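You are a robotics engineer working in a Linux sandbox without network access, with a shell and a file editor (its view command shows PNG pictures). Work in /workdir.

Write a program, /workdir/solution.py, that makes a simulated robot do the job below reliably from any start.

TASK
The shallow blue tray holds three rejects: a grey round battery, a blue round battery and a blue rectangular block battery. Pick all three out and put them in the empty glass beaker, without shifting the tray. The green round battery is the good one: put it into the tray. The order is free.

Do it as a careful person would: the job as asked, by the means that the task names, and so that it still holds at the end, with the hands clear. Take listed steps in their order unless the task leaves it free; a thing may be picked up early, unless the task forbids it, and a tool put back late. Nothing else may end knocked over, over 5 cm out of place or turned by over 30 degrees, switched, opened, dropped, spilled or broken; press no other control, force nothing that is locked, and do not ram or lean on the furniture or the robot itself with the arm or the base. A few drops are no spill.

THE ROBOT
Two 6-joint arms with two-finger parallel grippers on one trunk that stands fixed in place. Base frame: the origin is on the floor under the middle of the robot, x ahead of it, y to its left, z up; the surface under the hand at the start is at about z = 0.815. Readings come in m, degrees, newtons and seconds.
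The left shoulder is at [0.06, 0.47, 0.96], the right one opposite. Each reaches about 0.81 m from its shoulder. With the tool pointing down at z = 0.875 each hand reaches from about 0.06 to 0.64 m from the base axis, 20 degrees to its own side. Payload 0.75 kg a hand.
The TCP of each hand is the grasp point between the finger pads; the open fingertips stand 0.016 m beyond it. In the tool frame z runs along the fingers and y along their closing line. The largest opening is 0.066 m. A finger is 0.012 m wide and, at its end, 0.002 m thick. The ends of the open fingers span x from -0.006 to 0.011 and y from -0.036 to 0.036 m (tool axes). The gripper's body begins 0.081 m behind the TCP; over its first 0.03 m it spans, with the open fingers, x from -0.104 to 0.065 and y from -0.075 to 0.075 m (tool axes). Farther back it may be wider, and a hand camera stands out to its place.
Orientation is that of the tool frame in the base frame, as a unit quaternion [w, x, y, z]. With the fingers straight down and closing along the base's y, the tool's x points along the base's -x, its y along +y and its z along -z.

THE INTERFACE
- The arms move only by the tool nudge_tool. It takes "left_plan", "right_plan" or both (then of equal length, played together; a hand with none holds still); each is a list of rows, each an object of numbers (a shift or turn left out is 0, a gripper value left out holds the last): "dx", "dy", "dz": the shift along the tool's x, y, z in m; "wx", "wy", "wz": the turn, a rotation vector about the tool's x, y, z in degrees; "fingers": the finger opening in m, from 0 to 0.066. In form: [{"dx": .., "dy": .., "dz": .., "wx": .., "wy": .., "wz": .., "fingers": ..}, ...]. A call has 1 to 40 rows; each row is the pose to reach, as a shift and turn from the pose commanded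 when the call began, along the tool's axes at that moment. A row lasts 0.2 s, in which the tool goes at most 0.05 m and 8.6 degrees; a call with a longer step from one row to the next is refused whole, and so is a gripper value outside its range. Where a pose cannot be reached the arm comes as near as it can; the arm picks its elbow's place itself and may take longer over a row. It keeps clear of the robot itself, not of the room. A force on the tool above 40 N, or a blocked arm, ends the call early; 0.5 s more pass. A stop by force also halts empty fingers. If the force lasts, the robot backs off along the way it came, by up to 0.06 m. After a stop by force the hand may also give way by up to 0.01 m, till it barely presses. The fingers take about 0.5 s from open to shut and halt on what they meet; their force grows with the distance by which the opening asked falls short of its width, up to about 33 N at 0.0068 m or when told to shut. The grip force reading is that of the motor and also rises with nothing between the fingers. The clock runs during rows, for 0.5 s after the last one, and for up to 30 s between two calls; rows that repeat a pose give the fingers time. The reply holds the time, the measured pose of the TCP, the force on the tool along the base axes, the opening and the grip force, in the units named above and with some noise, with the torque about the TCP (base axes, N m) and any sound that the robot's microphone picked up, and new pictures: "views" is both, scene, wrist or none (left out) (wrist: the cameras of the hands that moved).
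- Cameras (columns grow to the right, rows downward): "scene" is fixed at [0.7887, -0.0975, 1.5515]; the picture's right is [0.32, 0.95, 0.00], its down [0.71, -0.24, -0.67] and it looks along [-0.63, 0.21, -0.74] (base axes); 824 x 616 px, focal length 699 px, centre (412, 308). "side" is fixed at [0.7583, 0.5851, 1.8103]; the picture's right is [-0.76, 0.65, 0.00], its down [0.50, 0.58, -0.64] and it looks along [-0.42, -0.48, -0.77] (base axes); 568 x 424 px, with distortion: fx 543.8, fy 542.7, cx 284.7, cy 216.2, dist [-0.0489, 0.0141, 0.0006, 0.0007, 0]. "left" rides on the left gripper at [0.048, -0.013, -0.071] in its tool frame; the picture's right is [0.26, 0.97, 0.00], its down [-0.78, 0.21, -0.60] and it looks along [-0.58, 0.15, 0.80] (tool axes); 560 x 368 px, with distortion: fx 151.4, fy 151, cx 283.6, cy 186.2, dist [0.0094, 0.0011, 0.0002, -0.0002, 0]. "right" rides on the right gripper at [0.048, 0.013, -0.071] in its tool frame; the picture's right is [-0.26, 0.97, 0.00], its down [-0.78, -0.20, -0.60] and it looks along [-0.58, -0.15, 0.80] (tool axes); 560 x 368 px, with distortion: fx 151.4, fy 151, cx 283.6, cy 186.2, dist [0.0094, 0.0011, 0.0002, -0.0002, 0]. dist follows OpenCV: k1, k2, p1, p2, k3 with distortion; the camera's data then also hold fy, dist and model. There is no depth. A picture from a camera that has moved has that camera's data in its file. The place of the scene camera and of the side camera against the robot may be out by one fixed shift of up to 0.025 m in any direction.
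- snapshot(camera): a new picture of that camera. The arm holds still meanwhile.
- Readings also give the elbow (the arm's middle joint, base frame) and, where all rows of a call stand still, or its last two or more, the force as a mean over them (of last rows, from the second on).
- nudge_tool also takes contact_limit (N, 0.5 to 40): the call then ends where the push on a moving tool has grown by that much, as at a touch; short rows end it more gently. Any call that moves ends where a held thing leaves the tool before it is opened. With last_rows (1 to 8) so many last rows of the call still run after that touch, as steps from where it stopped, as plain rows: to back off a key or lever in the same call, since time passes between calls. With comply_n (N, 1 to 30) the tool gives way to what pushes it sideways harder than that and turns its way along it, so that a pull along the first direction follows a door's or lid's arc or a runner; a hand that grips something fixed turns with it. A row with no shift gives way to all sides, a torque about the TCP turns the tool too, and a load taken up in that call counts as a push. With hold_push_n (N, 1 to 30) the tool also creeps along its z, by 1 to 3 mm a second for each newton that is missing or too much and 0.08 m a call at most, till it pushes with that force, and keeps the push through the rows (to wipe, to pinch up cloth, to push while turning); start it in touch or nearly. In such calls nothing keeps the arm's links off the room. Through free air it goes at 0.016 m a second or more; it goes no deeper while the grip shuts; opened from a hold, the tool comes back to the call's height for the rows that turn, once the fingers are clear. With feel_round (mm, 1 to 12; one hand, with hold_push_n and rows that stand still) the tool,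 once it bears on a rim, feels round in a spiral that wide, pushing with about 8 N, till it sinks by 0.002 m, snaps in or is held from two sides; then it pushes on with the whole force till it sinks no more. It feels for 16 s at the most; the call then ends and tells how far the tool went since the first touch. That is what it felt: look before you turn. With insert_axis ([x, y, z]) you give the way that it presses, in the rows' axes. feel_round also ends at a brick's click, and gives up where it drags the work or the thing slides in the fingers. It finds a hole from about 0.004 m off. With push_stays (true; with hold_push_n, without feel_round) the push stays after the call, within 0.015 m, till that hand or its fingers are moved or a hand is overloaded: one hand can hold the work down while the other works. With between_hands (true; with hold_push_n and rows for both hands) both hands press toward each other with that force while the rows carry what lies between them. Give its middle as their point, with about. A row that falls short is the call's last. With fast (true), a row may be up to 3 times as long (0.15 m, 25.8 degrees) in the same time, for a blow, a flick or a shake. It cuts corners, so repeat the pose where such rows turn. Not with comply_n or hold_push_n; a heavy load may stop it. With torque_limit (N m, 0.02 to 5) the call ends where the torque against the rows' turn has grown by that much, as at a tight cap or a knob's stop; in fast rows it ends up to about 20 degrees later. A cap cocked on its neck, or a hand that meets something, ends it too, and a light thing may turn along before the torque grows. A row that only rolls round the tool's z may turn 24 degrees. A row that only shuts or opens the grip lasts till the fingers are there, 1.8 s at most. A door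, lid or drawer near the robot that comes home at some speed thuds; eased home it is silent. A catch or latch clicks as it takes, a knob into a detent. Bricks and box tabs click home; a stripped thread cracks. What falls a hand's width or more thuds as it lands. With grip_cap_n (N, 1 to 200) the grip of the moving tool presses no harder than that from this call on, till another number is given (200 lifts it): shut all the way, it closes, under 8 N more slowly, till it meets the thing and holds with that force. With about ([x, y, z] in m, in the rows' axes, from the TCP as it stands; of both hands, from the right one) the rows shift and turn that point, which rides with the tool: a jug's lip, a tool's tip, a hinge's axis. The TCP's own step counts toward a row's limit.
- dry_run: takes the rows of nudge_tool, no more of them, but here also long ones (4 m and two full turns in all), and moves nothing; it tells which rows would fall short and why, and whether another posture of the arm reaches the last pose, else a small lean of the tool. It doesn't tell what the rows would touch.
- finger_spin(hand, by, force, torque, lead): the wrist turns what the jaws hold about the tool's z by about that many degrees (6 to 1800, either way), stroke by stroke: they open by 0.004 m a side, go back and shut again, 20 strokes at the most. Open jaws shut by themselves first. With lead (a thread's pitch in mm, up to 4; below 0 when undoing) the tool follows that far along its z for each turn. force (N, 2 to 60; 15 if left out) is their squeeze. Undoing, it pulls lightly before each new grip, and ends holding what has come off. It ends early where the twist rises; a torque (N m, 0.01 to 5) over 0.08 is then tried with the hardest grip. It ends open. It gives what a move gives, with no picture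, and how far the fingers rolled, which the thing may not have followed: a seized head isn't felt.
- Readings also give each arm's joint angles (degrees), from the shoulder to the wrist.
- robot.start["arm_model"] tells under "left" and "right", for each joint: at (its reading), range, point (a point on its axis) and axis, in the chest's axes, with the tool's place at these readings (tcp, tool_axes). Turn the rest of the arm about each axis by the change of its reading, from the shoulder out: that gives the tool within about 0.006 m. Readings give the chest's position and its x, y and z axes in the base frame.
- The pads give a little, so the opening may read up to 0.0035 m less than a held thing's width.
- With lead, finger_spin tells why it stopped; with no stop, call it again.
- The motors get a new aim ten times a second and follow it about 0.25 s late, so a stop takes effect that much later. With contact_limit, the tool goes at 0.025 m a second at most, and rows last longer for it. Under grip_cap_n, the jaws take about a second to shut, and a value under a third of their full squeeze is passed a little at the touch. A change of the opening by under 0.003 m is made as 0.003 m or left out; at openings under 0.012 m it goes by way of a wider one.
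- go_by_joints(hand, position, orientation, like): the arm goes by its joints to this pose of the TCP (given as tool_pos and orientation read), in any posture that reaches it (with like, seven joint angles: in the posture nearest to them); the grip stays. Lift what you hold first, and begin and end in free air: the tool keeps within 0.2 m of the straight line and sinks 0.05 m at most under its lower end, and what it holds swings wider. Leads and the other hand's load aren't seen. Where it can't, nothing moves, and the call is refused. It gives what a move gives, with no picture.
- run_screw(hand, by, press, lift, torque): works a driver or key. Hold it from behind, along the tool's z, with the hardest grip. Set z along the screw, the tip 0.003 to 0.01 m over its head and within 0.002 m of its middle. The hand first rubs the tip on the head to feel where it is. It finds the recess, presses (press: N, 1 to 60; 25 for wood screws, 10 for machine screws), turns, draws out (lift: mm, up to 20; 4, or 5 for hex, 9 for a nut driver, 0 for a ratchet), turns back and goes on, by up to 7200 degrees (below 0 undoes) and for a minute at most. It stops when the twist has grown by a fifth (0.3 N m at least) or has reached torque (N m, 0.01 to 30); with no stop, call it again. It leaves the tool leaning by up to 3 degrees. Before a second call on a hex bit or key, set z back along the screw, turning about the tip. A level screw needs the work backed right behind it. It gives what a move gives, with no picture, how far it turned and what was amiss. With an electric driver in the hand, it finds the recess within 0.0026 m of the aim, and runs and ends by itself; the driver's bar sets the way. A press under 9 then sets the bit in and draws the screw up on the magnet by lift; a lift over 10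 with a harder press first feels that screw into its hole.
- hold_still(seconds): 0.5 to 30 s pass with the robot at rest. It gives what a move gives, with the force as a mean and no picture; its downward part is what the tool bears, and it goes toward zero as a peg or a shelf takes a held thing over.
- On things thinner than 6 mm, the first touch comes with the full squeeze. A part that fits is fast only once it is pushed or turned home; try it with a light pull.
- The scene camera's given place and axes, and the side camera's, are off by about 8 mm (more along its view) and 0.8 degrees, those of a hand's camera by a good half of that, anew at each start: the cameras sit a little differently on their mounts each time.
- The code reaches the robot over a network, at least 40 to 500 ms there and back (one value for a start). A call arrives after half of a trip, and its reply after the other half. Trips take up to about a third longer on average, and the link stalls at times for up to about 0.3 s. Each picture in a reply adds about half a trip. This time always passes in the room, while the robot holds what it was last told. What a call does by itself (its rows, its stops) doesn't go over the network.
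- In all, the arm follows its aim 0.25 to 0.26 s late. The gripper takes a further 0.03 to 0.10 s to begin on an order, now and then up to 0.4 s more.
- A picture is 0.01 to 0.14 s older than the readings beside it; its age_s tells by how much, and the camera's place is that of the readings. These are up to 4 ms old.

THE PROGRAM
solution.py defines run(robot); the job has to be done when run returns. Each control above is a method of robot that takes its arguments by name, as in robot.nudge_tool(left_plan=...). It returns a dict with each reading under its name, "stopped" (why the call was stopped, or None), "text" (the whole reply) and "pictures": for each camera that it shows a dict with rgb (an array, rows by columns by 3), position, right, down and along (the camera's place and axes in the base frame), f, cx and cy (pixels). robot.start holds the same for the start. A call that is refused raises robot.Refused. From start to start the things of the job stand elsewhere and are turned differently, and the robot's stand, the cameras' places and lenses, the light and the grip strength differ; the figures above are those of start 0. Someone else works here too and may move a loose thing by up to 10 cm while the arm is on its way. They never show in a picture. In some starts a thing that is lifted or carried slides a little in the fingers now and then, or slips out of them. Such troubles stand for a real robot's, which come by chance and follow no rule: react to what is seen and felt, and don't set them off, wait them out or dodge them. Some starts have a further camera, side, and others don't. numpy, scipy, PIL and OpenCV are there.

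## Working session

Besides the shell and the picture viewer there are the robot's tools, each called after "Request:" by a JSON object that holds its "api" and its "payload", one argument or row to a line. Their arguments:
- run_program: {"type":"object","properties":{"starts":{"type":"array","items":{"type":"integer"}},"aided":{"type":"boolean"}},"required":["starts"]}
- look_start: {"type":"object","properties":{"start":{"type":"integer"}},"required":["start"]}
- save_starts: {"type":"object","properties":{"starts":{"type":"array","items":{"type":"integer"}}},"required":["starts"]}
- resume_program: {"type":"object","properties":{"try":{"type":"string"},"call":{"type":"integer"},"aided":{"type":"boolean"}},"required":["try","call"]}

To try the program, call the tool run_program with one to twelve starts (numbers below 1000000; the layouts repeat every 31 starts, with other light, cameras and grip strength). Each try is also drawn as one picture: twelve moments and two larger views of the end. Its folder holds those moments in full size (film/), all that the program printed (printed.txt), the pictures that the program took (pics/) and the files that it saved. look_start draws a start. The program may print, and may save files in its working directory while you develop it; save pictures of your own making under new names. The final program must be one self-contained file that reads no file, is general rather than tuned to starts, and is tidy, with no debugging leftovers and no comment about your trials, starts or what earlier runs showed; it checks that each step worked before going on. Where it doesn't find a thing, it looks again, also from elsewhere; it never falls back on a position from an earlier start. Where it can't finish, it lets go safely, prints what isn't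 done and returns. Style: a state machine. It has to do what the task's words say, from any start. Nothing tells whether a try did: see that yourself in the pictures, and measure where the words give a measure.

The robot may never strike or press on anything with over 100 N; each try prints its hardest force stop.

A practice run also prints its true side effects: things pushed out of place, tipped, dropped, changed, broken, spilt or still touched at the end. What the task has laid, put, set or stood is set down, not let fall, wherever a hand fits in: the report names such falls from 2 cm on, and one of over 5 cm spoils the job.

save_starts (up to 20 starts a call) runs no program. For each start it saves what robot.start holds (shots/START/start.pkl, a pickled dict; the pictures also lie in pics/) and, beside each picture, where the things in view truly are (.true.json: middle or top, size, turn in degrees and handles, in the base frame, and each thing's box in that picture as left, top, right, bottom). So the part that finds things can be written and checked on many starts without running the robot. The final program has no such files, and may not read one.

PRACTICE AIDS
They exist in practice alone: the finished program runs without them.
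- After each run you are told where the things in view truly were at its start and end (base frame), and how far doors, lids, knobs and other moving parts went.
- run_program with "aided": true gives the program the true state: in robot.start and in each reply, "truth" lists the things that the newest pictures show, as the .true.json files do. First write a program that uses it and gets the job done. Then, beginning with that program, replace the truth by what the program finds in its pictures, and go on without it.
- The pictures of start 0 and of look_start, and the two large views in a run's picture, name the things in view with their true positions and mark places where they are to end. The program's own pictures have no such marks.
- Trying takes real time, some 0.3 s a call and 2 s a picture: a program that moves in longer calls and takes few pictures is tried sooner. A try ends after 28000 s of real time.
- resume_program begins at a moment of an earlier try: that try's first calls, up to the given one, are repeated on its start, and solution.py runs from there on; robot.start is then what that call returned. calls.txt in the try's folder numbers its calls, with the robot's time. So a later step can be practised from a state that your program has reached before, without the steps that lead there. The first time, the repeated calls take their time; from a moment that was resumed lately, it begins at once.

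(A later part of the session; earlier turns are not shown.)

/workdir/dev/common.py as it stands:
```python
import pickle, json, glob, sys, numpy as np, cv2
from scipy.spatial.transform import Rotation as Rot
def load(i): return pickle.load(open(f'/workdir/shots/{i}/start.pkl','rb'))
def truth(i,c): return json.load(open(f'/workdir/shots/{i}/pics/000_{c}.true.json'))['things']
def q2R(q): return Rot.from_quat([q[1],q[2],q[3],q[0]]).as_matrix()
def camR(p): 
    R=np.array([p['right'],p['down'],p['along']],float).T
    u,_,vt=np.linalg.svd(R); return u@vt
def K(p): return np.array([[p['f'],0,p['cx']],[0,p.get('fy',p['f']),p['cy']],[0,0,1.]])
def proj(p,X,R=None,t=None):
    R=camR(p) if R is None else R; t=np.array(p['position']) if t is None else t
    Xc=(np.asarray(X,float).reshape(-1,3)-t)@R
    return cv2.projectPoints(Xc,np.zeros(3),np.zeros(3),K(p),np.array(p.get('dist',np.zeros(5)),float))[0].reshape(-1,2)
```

View /workdir/out/a.jpg

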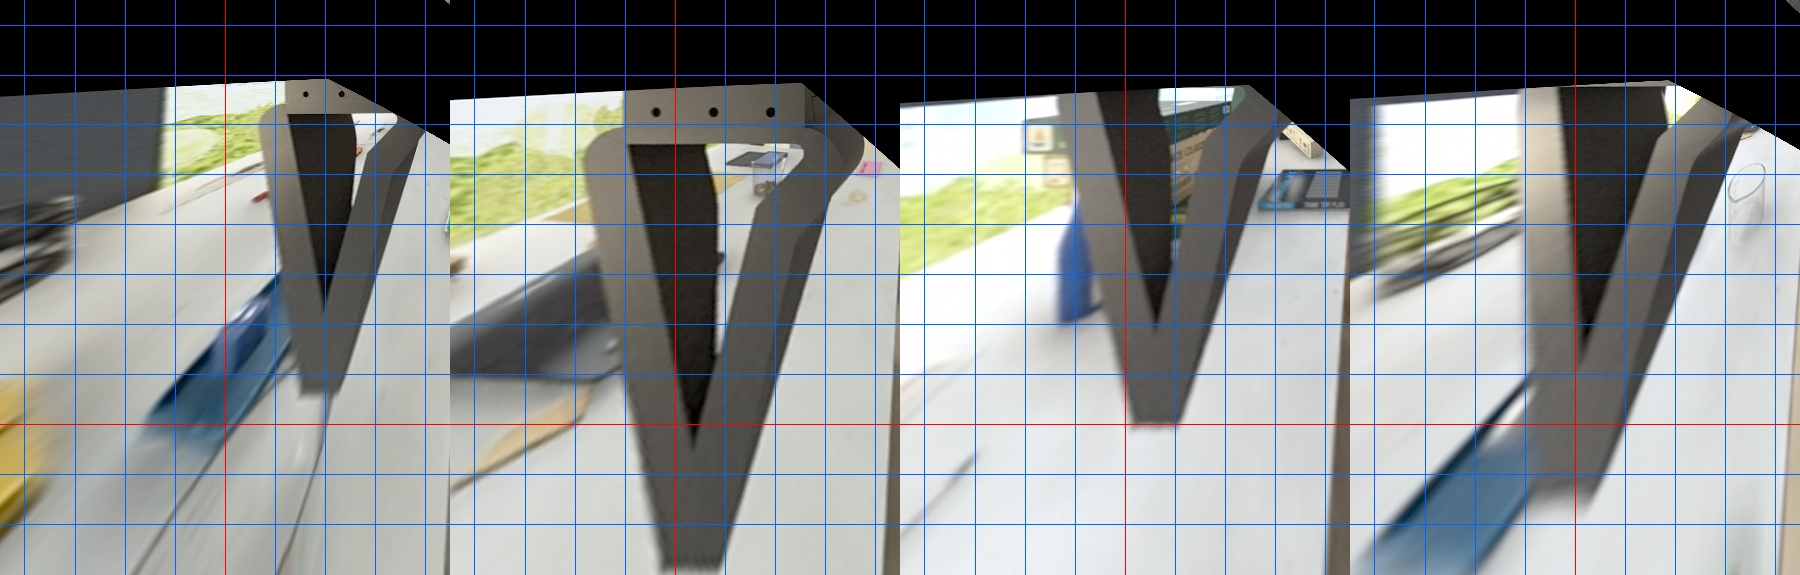

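```bash
cd /workdir; cat > dev/probe_lib.py <<'E'
import pickle, numpy as np
from scipy.spatial.transform import Rotation as Rot
def q2R(q): return Rot.from_quat([q[1],q[2],q[3],q[0]]).as_matrix()
DOWN=np.diag([-1.,1,-1])
def ori(yaw=0,lean=0,lean_dir=0):
    """tool down, turned by yaw, then its tip swung toward lean_dir by lean"""
    d=np.radians(lean_dir); ax=np.array([np.sin(d),-np.cos(d),0])
    return Rot.from_rotvec(ax*np.radians(lean)).as_matrix()@Rot.from_euler('z',yaw,degrees=True).as_matrix()@DOWN
class P:
    def __init__(s,robot):
        s.r=robot; s.last=robot.start; s.log=[('start',robot.start,None)]
        s.cmd={h:(np.array(robot.start[h+'_tool_pos']),q2R(robot.start[h+'_orientation'])) for h in('left','right')}
        s.truth=robot.start.get('truth')
    def things(s,name):
        t=s.truth
        if isinstance(t,dict): t=t.get('things',t)
        return [x for x in t if x['name']==name and 'centre' in x]
    def pos(s,h): return np.array(s.last[h+'_tool_pos'])
    def rot(s,h): return q2R(s.last[h+'_orientation'])
    def move(s,h,p,R=None,f=None,views=None,step=0.03,hold=1,tag='',**kw):
        p0,R0=s.cmd[h]; R=R0 if R is None else R; p=np.array(p,float)
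        d=R0.T@(p-p0); w=np.degrees(Rot.from_matrix(R0.T@R).as_rotvec())
        n=int(max(1,np.ceil(np.linalg.norm(d)/step),np.ceil(np.linalg.norm(w)/7)))
        rows=[]
        for k in list(range(1,n+1))+[n]*hold:
            a=k/n; row=dict(zip(('dx','dy','dz','wx','wy','wz'),map(float,np.r_[d*a,w*a])))
            if f is not None: row['fingers']=f
            rows.append(row)
        a={h+'_plan':rows,**kw}
        if views: a['views']=views
        s.last=s.r.nudge_tool(**a); s.cmd[h]=(p,R)
        s.log.append((tag,s.last,(h,p,R)))
        e=s.pos(h)-p; er=np.degrees(Rot.from_matrix(s.rot(h)@R.T).as_rotvec())
        print(len(s.log)-1,tag,h,'t',s.last['t'],'cmd',p.round(4),'err',(e*1000).round(1),er.round(1),'F',s.last[h+'_wrist_force'],'w',s.last[h+'_grip_width'],s.last[h+'_grasp_force'],s.last['stopped'])
        return s.last
    def settle(s,h,p,R,n=2,**kw):
        s.move(h,p,R,f=kw.get('f'))
        for i in range(n):
            pc,Rc=s.cmd[h]
            s.move(h,pc+np.array(p)-s.pos(h),R@s.rot(h).T@Rc,**(kw if i==n-1 else {}))
    def snap(s,c,tag=''):
        s.last=s.r.snapshot(camera=c); s.log.append((tag,s.last,None)); return s.last
    def save(s): pickle.dump(s.log,open('log.pkl','wb'))
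E
cat > dev/p1.py <<'E'
def run(robot):
    s=P(robot)
    print(type(s.truth), str(s.truth)[:600])
    tr=np.array(s.things('battery tray')[0]['centre']); bk=np.array(s.things('lab beaker')[0]['centre'])
    try:
        h='left'
        s.move('right',[0.3,-0.3,1.05],DOWN)
        for f in (0.066,0.05,0.03,0.015,0.0):
            s.move(h,[0.38,0.36,0.93],DOWN,f=f,views='wrist',hold=3,tag='fing')
        print(s.last['text'])
        s.move(h,[0.38,0.3,1.02],DOWN,f=0.066)
        for d,yaw,lean,ld in [((0,0,0.2),0,20,-40),((0,0,0.12),0,20,-40),((0,0,0.08),0,20,-40),((0.03,0,0.08),0,25,-40),((0.03,0,0.08),-45,25,-40),((0.03,0,0.08),-90,25,-40),((0.03,0,0.08),45,25,-40),((0,0,0.08),0,5,-40),((0,-0.034,0.05),0,15,0),((0,0,0.2),0,20,-40)]:
            s.move(h,tr+d,ori(yaw,lean,ld),views='wrist',tag='tray')
        for d,yaw,lean,ld in [((0,0,0.15),0,0,0),((0.04,0,0.1),0,0,0),((0,0,0.1),-60,0,0),((0,0,0.1),60,0,0),((0,0,0.08),0,0,0)]:
            s.move(h,bk+d,ori(yaw,lean,ld),views='wrist',tag='beaker')
        s.snap('scene'); print(s.last['text'])
        print(robot.dry_run(left_plan=[{'dx':-0.1},{'dx':-0.2},{'dx':-0.3}]))
        s.move(h,[0.35,0.3,1.05],DOWN)
        h='right'
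        for f in (0.066,0.05,0.03,0.015,0.0):
            s.move(h,[0.38,-0.25,0.93],DOWN,f=f,views='wrist',hold=3,tag='fing')
        s.move(h,[0.38,-0.2,1.02],DOWN,f=0.066)
        for d,yaw,lean,ld in [((-0.03,-0.08,0.15),0,35,50),((-0.03,-0.08,0.1),50,35,50),((0,-0.05,0.07),20,40,50)]:
            s.move(h,tr+d,ori(yaw,lean,ld),views='wrist',tag='tray')
    finally:
        s.save()
E
cat dev/probe_lib.py dev/p1.py > solution.py
```

```text
(no output)
```

Request:
{"api": "run_program", "payload": {
  "starts": [0],
  "aided": true
}}

```text
start 0: the program ran to its end; ended at 79 s after 34 calls; force stops 0; side effects: none; picture: runs/003_start0/film.png
truly, at the start (base frame, m): block battery middle [0.499, 0.137, 0.843], turned 0.0 degrees; lab beaker middle [0.385, 0.142, 0.862], turned 156.0 degrees; rechargeable battery middle [0.49, 0.066, 0.826], turned 0.0 degrees; rechargeable battery middle [0.49, 0.098, 0.826], turned 0.0 degrees; rechargeable battery middle [0.297, -0.14, 0.822], turned -19.0 degrees; battery tray top [0.49, 0.1, 0.818], turned -90.0 degrees; battery tray middle [0.49, 0.1, 0.824], turned -90.0 degrees; tester spring contact middle [0.571, 0.207, 0.841], slid to -0.0 (shut 0.0, open 0.004); cross screwdriver middle [0.55, -0.13, 0.83], turned -84.0 degrees; battery tester middle [0.62, 0.2, 0.829], turned -98.0 degrees; test key middle [0.642, 0.197, 0.844], slid to -0.0 (shut 0.0, open 0.002)
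truly, at the end (base frame, m): block battery middle [0.499, 0.137, 0.843], turned 0.0 degrees; lab beaker middle [0.385, 0.142, 0.862], turned 156.0 degrees; rechargeable battery middle [0.49, 0.066, 0.826], turned 0.0 degrees; rechargeable battery middle [0.49, 0.098, 0.826], turned 0.0 degrees; rechargeable battery middle [0.297, -0.14, 0.822], turned -19.0 degrees; battery tray top [0.49, 0.1, 0.818], turned -90.0 degrees; battery tray middle [0.49, 0.1, 0.824], turned -90.0 degrees; tester spring contact middle [0.571, 0.207, 0.841], slid to -0.0 (shut 0.0, open 0.004); cross screwdriver middle [0.55, -0.13, 0.83], turned -84.0 degrees; failed print middle [0.66, -0.03, 0.823], turned -90.0 degrees; battery tester middle [0.62, 0.2, 0.829], turned -98.0 degrees; test key middle [0.642, 0.197, 0.844], slid to -0.0 (shut 0.0, open 0.002); printed gear middle [0.67, -0.1, 0.826], turned -90.0 degrees; marker pen middle [0.75, -0.03, 0.824], turned -70.0 degrees; right spring contact middle [0.661, 0.332, 0.841], slid to -0.0 (shut 0.0, open 0.004); controller board middle [0.76, 0.24, 0.82], turned -70.0 degrees
truly, parts that move: tester spring contact slides from 0 (shut) to 4 (open) mm: -0 at the start, -0 to -0 on the way, -0 at the end; test key slides from 0 (shut) to 2 (open) mm: -0 at the start, -0 to -0 on the way, -0 at the end; spray bottle trigger turns from 0 (shut) to 20 (open) degrees: -0 at the start, -0 to -0 on the way, -0 at the end; kitchen scale tare button slides from 0 (shut) to 2 (open) mm: -0 at the start, -0 to -0 on the way, -0 at the end; left spring contact slides from 0 (shut) to 4 (open) mm: -0 at the start, -0 to -0 on the way, -0 at the end; right spring contact slides from 0 (shut) to 4 (open) mm: -0 at the start, -0 to -0 on the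 way, -0 at the end
name': 'battery tester', 'centre': [0.62, 0.2, 0.829], 'size': [0.062, 0.125, 0.028], 'yaw': -98.0, 'tilt': 0, 'foot_top_z': [0.815, 0.843]}, {'name': 'test key', 'centre': [0.642, 0.197, 0.844], 'handles': [[0.642, 0.197, 0.846]], 'moves': 'slides', 'axis': [0.0, 0.0, -1.0], 'now': -0.0, 'shut_open': [0.0, 0.002]}, {'name': 'cross screwdriver', 'centre': [0.55, -0.13, 0.83], 'size': [0.204, 0.034, 0.031], 'yaw': -84.0, 'tilt': 0, 'foot_top_z': [0.815, 0.846], 'handles': [[0.544, -0.074, 0.83]]}, {'name': 'failed print', 'centre': [0.66, -0.03, 0.823], 'size': [0.05, 0.05, 0.017], 'yaw': -90.0, 'tilt': 0, 'foot_top_z': [0.815, 0.832]}, {'name': 'right spring contact', 'centre': [0.661, 0.332, 0.841], 'moves': 'slides', 'axis': [-1.0, 0.0, 0.0], 'now': -0.0, 'shut_open': [0.0, 0.004]}, {'name': 'spray bottle trigger', 'centre': [0.64, -0.423, 1.04], 'handles': [[0.642, -0.43, 1.035]], 'moves': 'turns', 'axis': [0.94, 0.34, 0.0], 'pivot': [0.639, -0.419, 1.063], 'now': -0.0, 'shut_open': [0.0, 20.0]}, {'name': 'spray bottle', 'centre': [0.627, -0.389, 0.95], 'size': [0.111, 0.058, 0.27], 'yaw': 110.0, 'tilt': 0, 'foot_top_z': [0.815, 1.085]}, {'name': 'left spring contact', 'centre': [0.661, 0.368, 0.841], 'moves': 'slides', 'axis': [-1.0, 0.0, 0.0], 'now': -0.0, 'shut_open': [0.0, 0.004]}], 'pictures': {}}
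24  left t 58.5 cmd [0.35 0.3  1.05] err [ 2.9 -0.4 -5.8] [0.1 0.5 0.1] F [12.8, -7.6, 3.7] w 0.066 0.0 None
25 fing right t 61.2 cmd [ 0.38 -0.25  0.93] err [-1.9 -1.1  0.1] [0.3 0.3 0.2] F [-10.3, -6.4, 0.4] w 0.066 0.1 None
26 fing right t 63.1 cmd [ 0.38 -0.25  0.93] err [-0.8 -1.3  0.2] [0.3 0.3 0.2] F [-8.3, -4.9, -0.8] w 0.0501 0.0 None
27 fing right t 65.1 cmd [ 0.38 -0.25  0.93] err [-0.4 -1.1  0.4] [0.5 0.3 0.1] F [-6.3, -2.7, 1.4] w 0.03 0.1 None
28 fing right t 67.0 cmd [ 0.38 -0.25  0.93] err [-0.3 -1.2  0.5] [0.5 0.3 0.1] F [-7.3, -6.4, -1.1] w 0.015 0.1 None
29 fing right t 69.0 cmd [ 0.38 -0.25  0.93] err [-0.1 -1.   0.7] [0.5 0.2 0.2] F [-9.5, -7.7, -1.8] w 0.0 25.6 None
30  right t 71.0 cmd [ 0.38 -0.2   1.02] err [-0.3 -1.5  1.3] [0.3 0.2 0.2] F [-11.2, -10.7, -7.2] w 0.066 0.0 None
31 tray right t 73.6 cmd [0.46  0.02  0.974] err [-1.2 -1.5  3.3] [-0.1  0.4 -0.2] F [-13.1, -17.2, -2.3] w 0.066 0.1 None
32 tray right t 76.4 cmd [0.46  0.02  0.924] err [0.2 0.5 7.9] [ 0.7  0.  -0.4] F [2.5, 2.7, 6.4] w 0.066 0.0 None
33 tray right t 78.6 cmd [0.49  0.05  0.894] err [-2.7 -0.8  1.2] [-0.3  0.5  0.4] F [-14.3, -17.4, 0.7] w 0.066 0.0 None
```

```bash
cd /workdir; ls runs/003_start0 runs/003_start0/*/ | head -70 | tr '\n' ' '; cut -c1-220 runs/003_start0/printed.txt | grep -v '^\(left_\|right_\|chest\)' | head -40; grep -o "{'stopped.\{900\}" runs/003_start0/printed.txt | head -2
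```

```text
runs/003_start0: calls.txt film film.png log.pkl pics printed.txt solution.py  runs/003_start0/film/: 00_0s.png 01_6s.png 02_18s.png 03_26s.png 04_34s.png 05_41s.png 06_55s.png 07_56s.png 08_61s.png 09_67s.png 10_79s.png 11_79s.png  runs/003_start0/pics/: 000_left.json 000_left.png 000_right.json 000_right.png 000_scene.json 000_scene.png 000_side.json 000_side.png 002_left.json 002_left.png 004_left.json 004_left.png 005_left.json 005_left.png 006_left.json 006_left.png 008_left.json 008_left.png 010_left.json 010_left.png 012_left.json 012_left.png 013_left.json 013_left.png 014_left.json 014_left.png 015_left.json 015_left.png 017_left.json 017_left.png 018_left.json 018_left.png 020_left.json 020_left.png 021_left.json 021_left.png 022_left.json 022_left.png 024_left.json 024_left.png 025_left.json 025_left.png 026_left.json 026_left.png 028_left.json 028_left.png <class 'list'> [{'name': 'block battery', 'centre': [0.499, 0.137, 0.843], 'size': [0.026, 0.018, 0.048], 'yaw': 0.0, 'tilt': 0, 'foot_top_z': [0.819, 0.867]}, {'name': 'lab beaker', 'centre': [0.385, 0.142, 0.862], 'siz
1  right t 2.5 cmd [ 0.3  -0.3   1.05] err [ 1.8  1.6 -1.2] [-0.2  1.  -0.2] F [10.1, 8.6, 5.9] w 0.066 0.0 None
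2 fing left t 5.7 cmd [0.38 0.36 0.93] err [ 0.2 -1.7  4.8] [-0.3 -0.3  0. ] F [3.5, -2.6, 6.8] w 0.066 0.1 None
3 fing left t 7.7 cmd [0.38 0.36 0.93] err [-0.6 -1.3  3.4] [-0.3 -0.3  0. ] F [1.1, -0.9, 2.8] w 0.0501 0.0 None
4 fing left t 9.7 cmd [0.38 0.36 0.93] err [-0.8 -1.2  3.1] [-0.5 -0.3  0. ] F [0.9, -0.6, 3.7] w 0.03 0.1 None
5 fing left t 11.6 cmd [0.38 0.36 0.93] err [-1.  -1.3  2.7] [-0.5 -0.3  0. ] F [2.3, -0.3, 3.2] w 0.015 0.0 None
6 fing left t 13.7 cmd [0.38 0.36 0.93] err [-1.  -1.2  2.6] [-0.3 -0.2  0. ] F [-3.3, 1.3, 0.5] w 0.0 25.1 None
t: 13.7
left joints allow a turn about the tool's z of: [190.0, -150.0]
7  left t 15.8 cmd [0.38 0.3  1.02] err [-3.   0.7 -3.4] [0.1 0.7 0. ] F [-7.8, 5.1, -8.4] w 0.066 0.0 None
8 tray left t 18.5 cmd [0.49  0.1   1.024] err [0.2 3.3 0.7] [0.  0.5 0.2] F [-18.4, 16.6, -8.6] w 0.066 0.1 None
9 tray left t 20.2 cmd [0.49  0.1   0.944] err [1.4 0.4 5.6] [-0.5  0.   0.2] F [4.7, -2.7, 6.5] w 0.066 0.0 None
10 tray left t 21.9 cmd [0.49  0.1   0.904] err [1.9 0.1 6.1] [-0.5  0.   0.2] F [4.1, -3.0, 6.0] w 0.066 0.2 None
11 tray left t 23.4 cmd [0.52  0.1   0.904] err [-3.9  1.2 -0.3] [0.4 0.6 0.1] F [-15.6, 12.5, -0.6] w 0.066 0.0 None
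12 tray left t 26.0 cmd [0.52  0.1   0.904] err [-2.6  0.4 -0.2] [0.  0.4 0.1] F [-14.8, 11.9, -0.9] w 0.066 0.1 None
13 tray left t 28.6 cmd [0.52  0.1   0.904] err [-1.6 -0.4  0.2] [-0.   0.3  0. ] F [-13.0, 9.7, -1.0] w 0.066 0.0 None
14 tray left t 33.9 cmd [0.52  0.1   0.904] err [-1.2 -0.7 -0.1] [ 0.1  0.2 -0.2] F [-0.8, 1.6, 1.8] w 0.066 0.1 None
15 tray left t 36.7 cmd [0.49  0.1   0.904] err [-0.9  0.7  0.9] [-0.2  0.5  0.4] F [-22.1, 19.2, -4.0] w 0.066 0.0 None
16 tray left t 38.3 cmd [0.49  0.066 0.874] err [ 0.7 -0.6  6.4] [-0.3 -0.1 -0. ] F [2.9, -2.5, 5.4] w 0.066 0.0 None
17 tray left t 40.6 cmd [0.49  0.1   1.024] err [  0.2  -1.3 -21. ] [1.5 2.  0.1] F [-3.0, 1.7, -9.8] w 0.066 0.0 None
18 beaker left t 42.6 cmd [0.385 0.142 1.012] err [  4.6  -0.9 -10.2] [0.8 0.6 0.1] F [16.1, -15.2, 3.6] w 0.066 0.0 None
19 beaker left t 44.4 cmd [0.425 0.142 0.962] err [-3.6 -0.1  0.3] [0.5 0.5 0. ] F [-15.3, 13.0, -3.9] w 0.066 0.3 None
20 beaker left t 47.3 cmd [0.385 0.142 0.962] err [  1.4  -0.9 -10.6] [1.  1.1 0.5] F [16.0, -15.3, 3.5] w 0.066 0.0 None
21 beaker left t 52.1 cmd [0.385 0.142 0.962] err [  0.8  -0.4 -10.5] [ 1.1  1.1 -0.1] F [6.2, -6.0, -3.6] w 0.066 0.0 None
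22 beaker left t 55.1 cmd [0.385 0.142 0.942] err [ 0.6 -0.6 -2.1] [0.3 0.5 0.7] F [10.1, -9.4, 3.9] w 0.066 0.1 None
taken
{'stopped': None, 'text': 'left hand would fall short: row 2, 3 (row 2: the arm is stretched; short by 0.05 m and 0.0 degrees; no clear posture reaches the last pose from here)', 'left hand would fall short': 'row 2, 3 (
24  left t 58.5 cmd [0.35 0.3  1.05] err [ 2.9 -0.4 -5.8] [0.1 0.5 0.1] F [12.8, -7.6, 3.7] w 0.066 0.0 None
25 fing right t 61.2 cmd [ 0.38 -0.25  0.93] err [-1.9 -1.1  0.1] [0.3 0.3 0.2] F [-10.3, -6.4, 0.4] w 0.066 0.1 None
26 fing right t 63.1 cmd [ 0.38 -0.25  0.93] err [-0.8 -1.3  0.2] [0.3 0.3 0.2] F [-8.3, -4.9, -0.8] w 0.0501 0.0 None
27 fing right t 65.1 cmd [ 0.38 -0.25  0.93] err [-0.4 -1.1  0.4] [0.5 0.3 0.1] F [-6.3, -2.7, 1.4] w 0.03 0.1 None
28 fing right t 67.0 cmd [ 0.38 -0.25  0.93] err [-0.3 -1.2  0.5] [0.5 0.3 0.1] F [-7.3, -6.4, -1.1] w 0.015 0.1 None
29 fing right t 69.0 cmd [ 0.38 -0.25  0.93] err [-0.1 -1.   0.7] [0.5 0.2 0.2] F [-9.5, -7.7, -1.8] w 0.0 25.6 None
30  right t 71.0 cmd [ 0.38 -0.2   1.02] err [-0.3 -1.5  1.3] [0.3 0.2 0.2] F [-11.2, -10.7, -7.2] w 0.066 0.0 None
31 tray right t 73.6 cmd [0.46  0.02  0.974] err [-1.2 -1.5  3.3] [-0.1  0.4 -0.2] F [-13.1, -17.2, -2.3] w 0.066 0.1 None
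32 tray right t 76.4 cmd [0.46  0.02  0.924] err [0.2 0.5 7.9] [ 0.7  0.  -0.4] F [2.5, 2.7, 6.4] w 0.066 0.0 None
33 tray right t 78.6 cmd [0.49  0.05  0.894] err [-2.7 -0.8  1.2] [-0.3  0.5  0.4] F [-14.3, -17.4, 0.7] w 0.066 0.0 None
{'stopped': None, 'text': 'left hand would fall short: row 2, 3 (row 2: the arm is stretched; short by 0.05 m and 0.0 degrees; no clear posture reaches the last pose from here)', 'left hand would fall short': 'row 2, 3 (row 2: the arm is stretched; short by 0.05 m and 0.0 degrees; no clear posture reaches the last pose from here)', 'truth': [{'name': 'block battery', 'centre': [0.499, 0.137, 0.843], 'size': [0.026, 0.018, 0.048], 'yaw': 0.0, 'tilt': 0, 'foot_top_z': [0.819, 0.867]}, {'name': 'lab beaker', 'centre': [0.385, 0.142, 0.862], 'size': [0.075, 0.071, 0.095], 'yaw': 156.0, 'tilt': 0, 'foot_top_z': [0.815, 0.91]}, {'name': 'rechargeable battery', 'centre': [0.49, 0.066, 0.826], 'size': [0.05, 0.014, 0.014], 'yaw': 0.0, 'tilt': 0, 'foot_top_z': [0.819, 0.833]}, {'name': 'rechargeable battery', 'centre': [0.49, 0.098, 0.826], 'size': [0.05, 0.014, 0.014], 'yaw': 0.0, 'tilt': 0, 'foot_top_z'
```

```bash
cd /workdir/dev; cat >> common.py <<'E'
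def runlog(name): return pickle.load(open(glob.glob(f'/workdir/runs/{name}*/log.pkl')[0],'rb'))
def sheet(ims,n,path,s=1.0):
    ims=[cv2.resize(i,None,fx=s,fy=s,interpolation=cv2.INTER_CUBIC if s>1 else cv2.INTER_AREA) if s!=1 else i for i in ims]
    H=max(i.shape[0] for i in ims); W=max(i.shape[1] for i in ims)
    ims=[cv2.copyMakeBorder(i,0,H-i.shape[0],0,W-i.shape[1],cv2.BORDER_CONSTANT) for i in ims]
    while len(ims)%n: ims.append(ims[0]*0)
    cv2.imwrite(path,np.vstack([np.hstack(ims[k:k+n]) for k in range(0,len(ims),n)]))
def bgr(p,label=None):
    im=p['rgb'][:,:,::-1].copy()
    if label is not None: cv2.putText(im,str(label),(5,20),0,0.6,(0,255,255),2)
    return im
E
python3 -c "
from common import *
L=runlog('003')
print(L[6][1]['text']); print(L[8][1].keys()); print(L[8][1]['truth'][0])
sheet([bgr(list(L[i][1]['pictures'].values())[0],i) for i in (4,6,8,9,10,11,12,14,16,18,19,22)],3,'../out/a.jpg',1.15)
"
```

```text
t: 13.7
left_tool_pos: [0.379, 0.3588, 0.9326]
left_orientation: [0.002, 0.0, 1.0, -0.003]
left_wrist_force: [-3.3, 1.3, 0.5]
left_mean force: [-3.42, 1.03, 1.18]
left_torque: [-0.04, -0.21, 0.03]
left_grip_width: 0.0
left_grasp_force: 25.1
left_joint angles: [19.1, 1.0, 0.0, 114.0, 0.3, 64.7, 19.0]
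left_elbow: [0.1212, 0.449, 1.259]
right_tool_pos: [0.3014, -0.2992, 1.0483]
right_orientation: [-0.008, 0.003, 1.0, -0.001]
right_wrist_force: [5.5, 4.6, 1.3]
right_mean force: [6.15, 4.81, 1.83]
right_torque: [-0.15, 0.09, -0.01]
right_grip_width: 0.066
right_grasp_force: 0.1
right_joint angles: [35.0, -11.4, 0.0, 104.8, 0.4, 87.5, 35.2]
right_elbow: [0.0589, -0.471, 1.266]
left joints allow a turn about the tool's z of: [190.0, -150.0]
chest position: [-0.0001, 0.0002, 0.9601]
chest axes: [[1.0, 0.0, 0.0], [0.0, 1.0, 0.0], [0.0, 0.0, 1.0]]
dict_keys(['stopped', 'text', 't', 'left_tool_pos', 'left_orientation', 'left_wrist_force', 'left_torque', 'left_grip_width', 'left_grasp_force', 'left_joint angles', 'left_elbow', 'right_tool_pos', 'right_orientation', 'right_wrist_force', 'right_torque', 'right_grip_width', 'right_grasp_force', 'right_joint angles', 'right_elbow', "left joints allow a turn about the tool's z of", 'chest position', 'chest axes', 'truth', 'pictures'])
{'name': 'block battery', 'centre': [0.499, 0.137, 0.843], 'size': [0.026, 0.018, 0.048], 'yaw': 0.0, 'tilt': 0, 'foot_top_z': [0.819, 0.867]}
```

View /workdir/out/a.jpg

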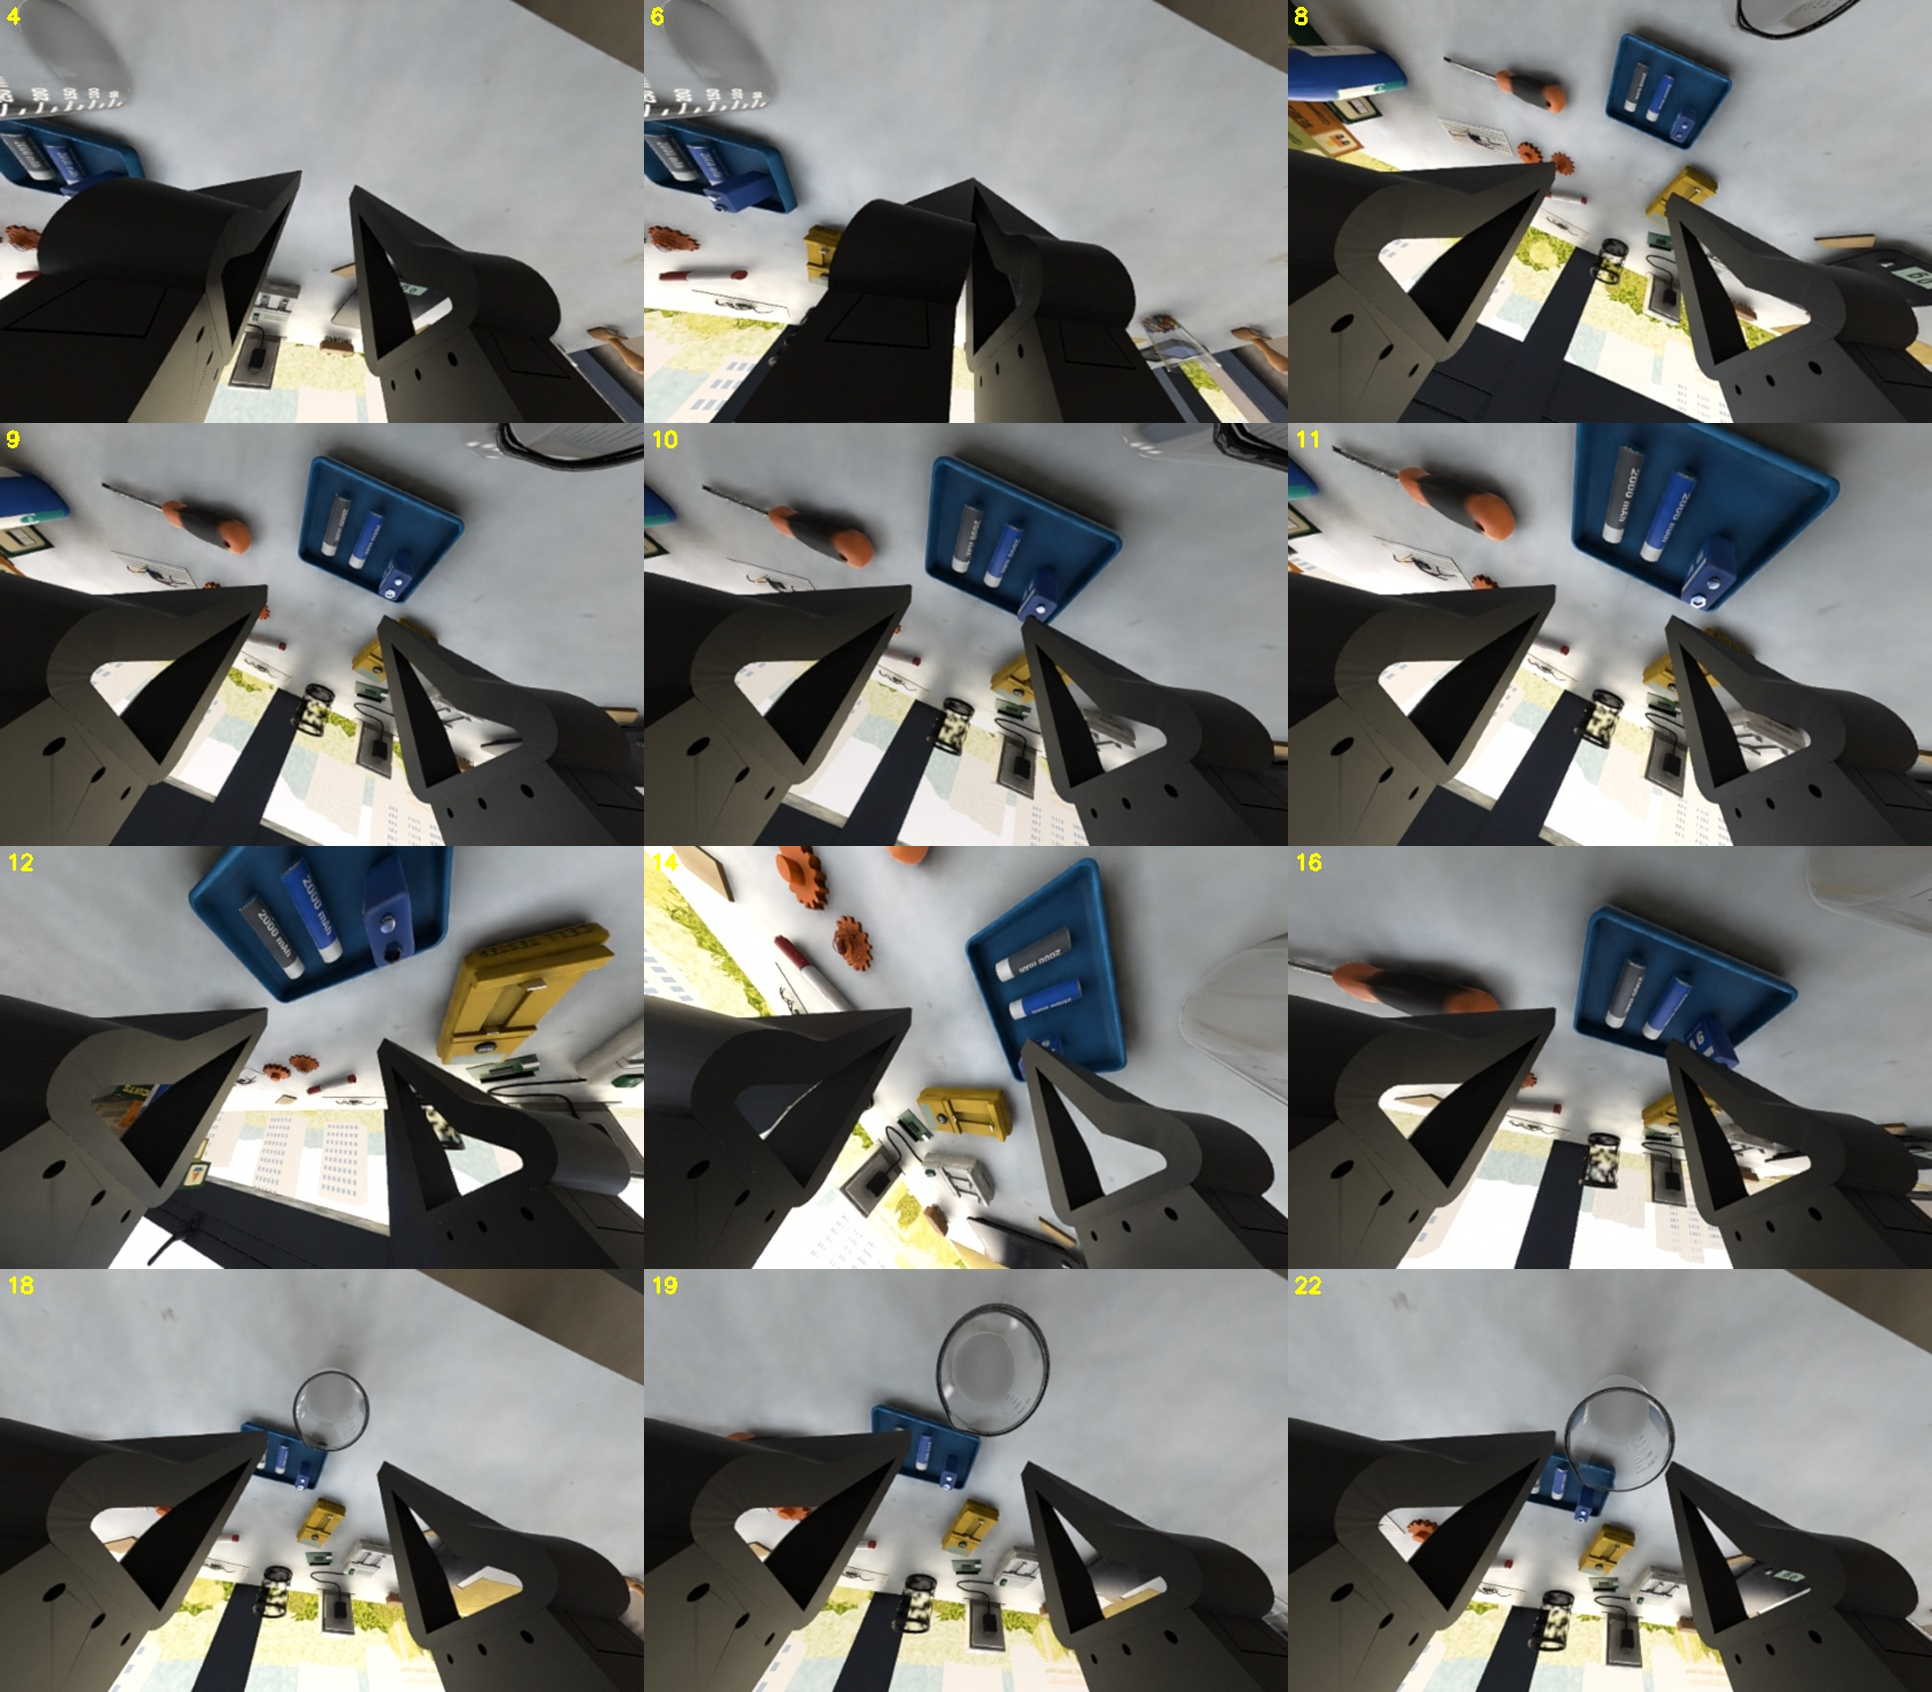

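```bash
cd /workdir/dev; python3 -c "
from common import *
L=runlog('003')
g=lambda i:bgr(list(L[i][1]['pictures'].values())[0])
sc=bgr(L[23][1]['pictures']['scene'])
sheet([cv2.resize(g(11)[0:190,230:490],None,fx=3.6,fy=3.6,interpolation=cv2.INTER_CUBIC),cv2.resize(g(19)[10:200,170:430],None,fx=3.6,fy=3.6,interpolation=cv2.INTER_CUBIC),cv2.resize(g(16)[30:220,210:470],None,fx=3.6,fy=3.6,interpolation=cv2.INTER_CUBIC),cv2.resize(sc[250:580,300:750],None,fx=2.07,fy=2.07,interpolation=cv2.INTER_CUBIC)],2,'../out/a.jpg')
"
```

```text
(no output)
```

View /workdir/out/a.jpg

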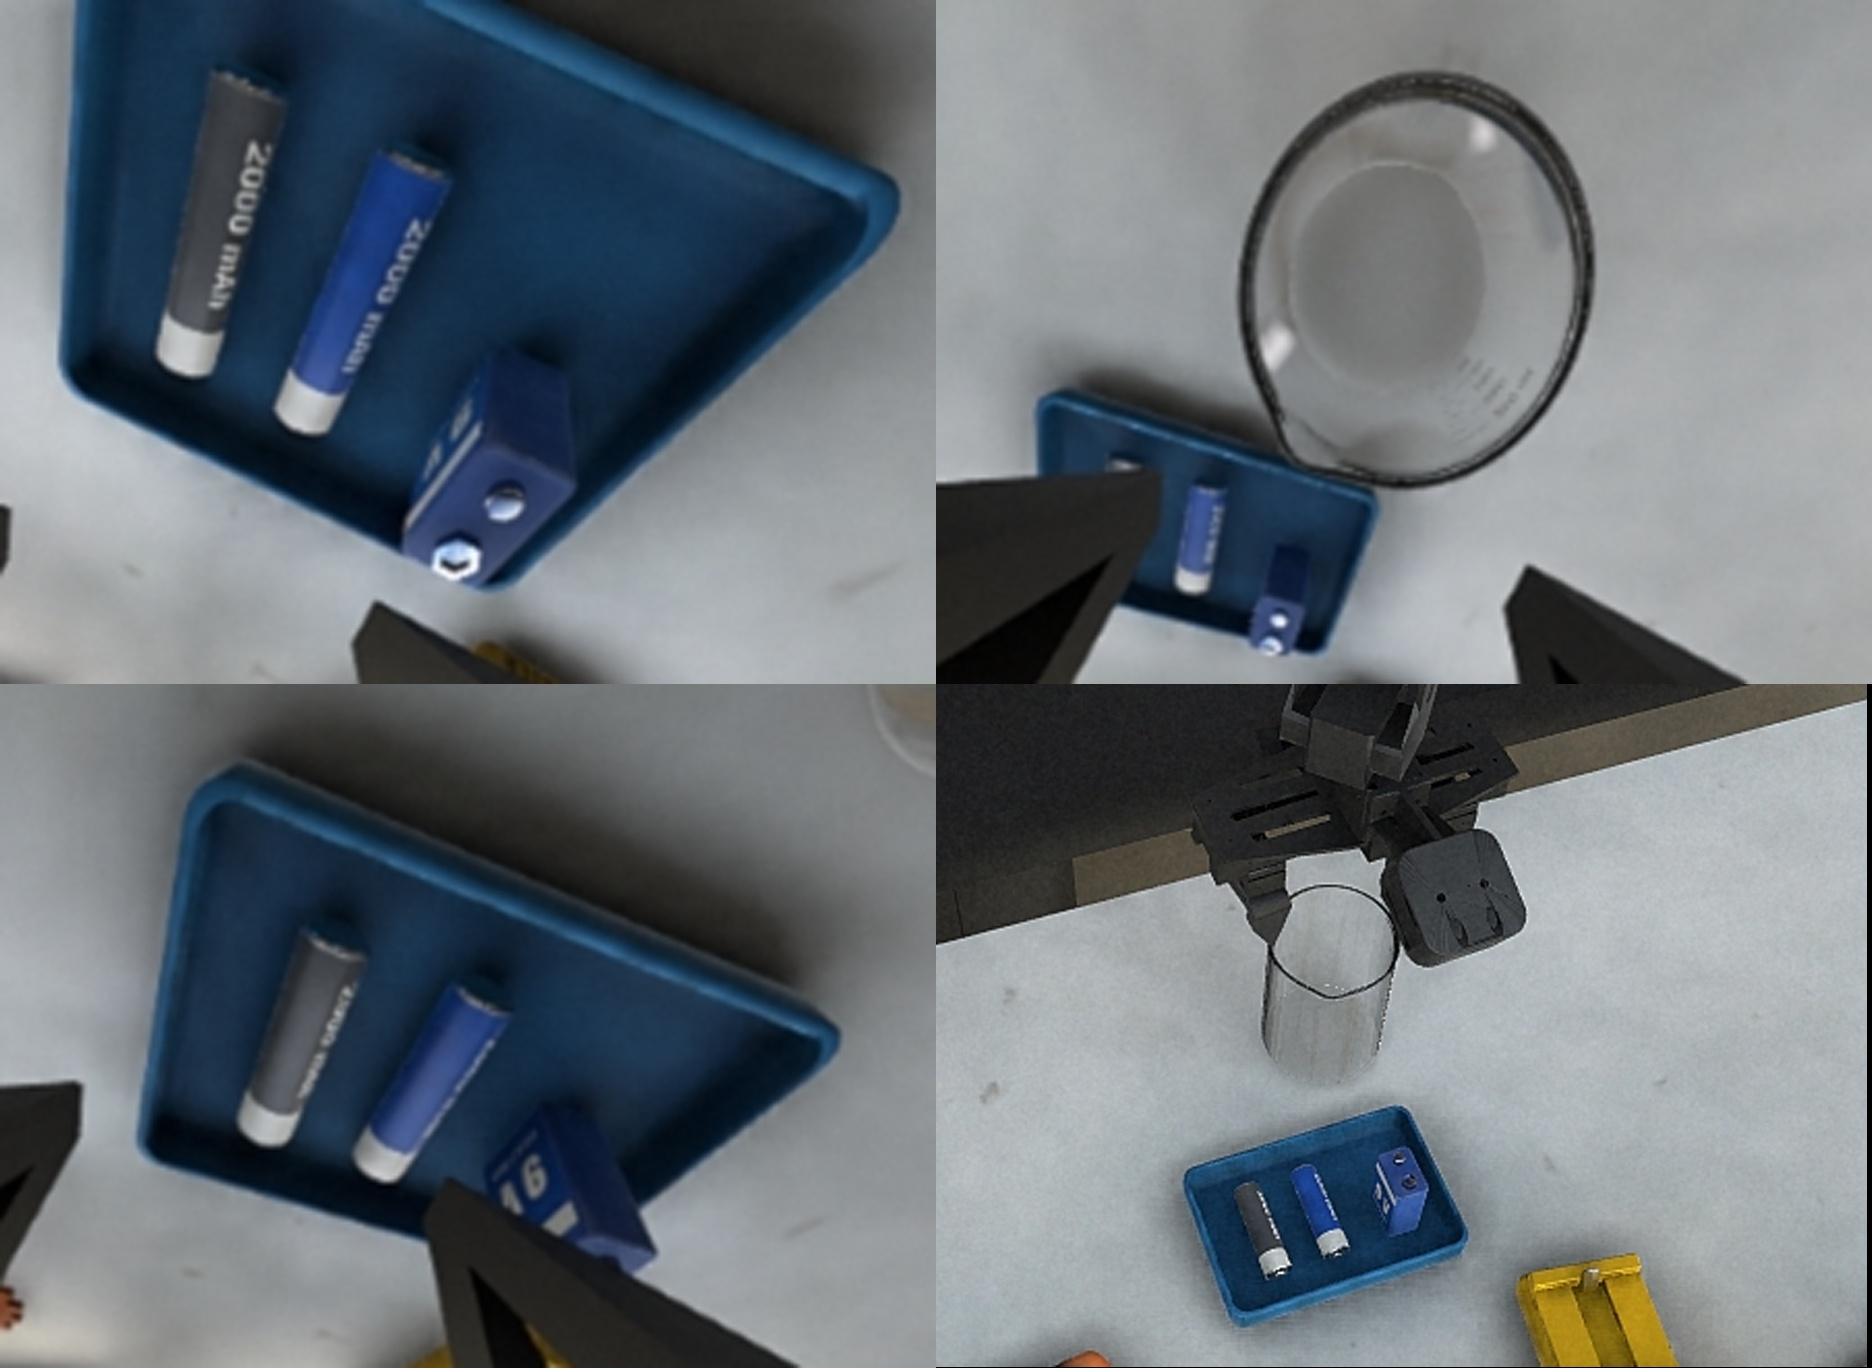

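```bash
cd /workdir/dev; cat > fing2.py <<'E'
from common import *
L=runlog('003')
def mount(h):
    s=1 if h=='left' else -1
    R=camR(dict(right=[0.2565*s,0.9665,0],along=[-0.5775,0.1533*s,0.802],down=np.cross([-0.5775,0.1533*s,0.802],[0.2565*s,0.9665,0])))
    return R,np.array([0.048,-0.013*s,-0.071])
def rect(p,h,y,off,res=0.0002):
    R,t=mount(h)
    xs=np.arange(-0.045,0.045,res); zs=np.arange(-0.085,0.03,res)
    X,Z=np.meshgrid(xs,zs); P=np.stack([X,X*0+y,Z],-1).reshape(-1,3)
    uv=proj(p,P,R,t+off).reshape(*X.shape,2).astype('float32')
    im=cv2.remap(p['rgb'][:,:,::-1],uv[...,0],uv[...,1],cv2.INTER_CUBIC)
    return (255*(im/255.)**0.6).astype('uint8')
def grid(im):
    for x in np.arange(-0.04,0.041,0.01):
        c=int(round((x+0.045)/0.0002)); cv2.line(im,(c,0),(c,999),(0,0,255) if abs(x)<1e-6 else (255,100,0),1)
    for z in np.arange(-0.08,0.021,0.01):
        c=int(round((z+0.085)/0.0002)); cv2.line(im,(0,c),(999,c),(0,0,255) if abs(z)<1e-6 else (255,100,0),1)
    return im
if __name__=='__main__':
    out=[]
    for h,i in (('left',2),('right',25)):
        p=L[i][1]['pictures'][h]
        best=[]
        for dy in np.arange(-0.012,0.012,0.0002):
            a,b=[cv2.cvtColor(rect(p,h,y,np.array([0,dy,0]),0.0005),cv2.COLOR_BGR2GRAY)[50:,40:125]<110 for y in (-0.033,0.033)]
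            best.append(((a!=b).mean(),dy))
        dy=min(best)[1]; print(h,min(best))
        out+=[grid(rect(p,h,y,np.array([0,dy,0]))) for y in (-0.033,0.033)]
    sheet(out,4,'../out/a.jpg')
E
python3 fing2.py
```

```text
left (np.float64(0.21869281045751635), np.float64(0.002200000000000037))
right (np.float64(0.11986928104575163), np.float64(-0.003999999999999979))
```

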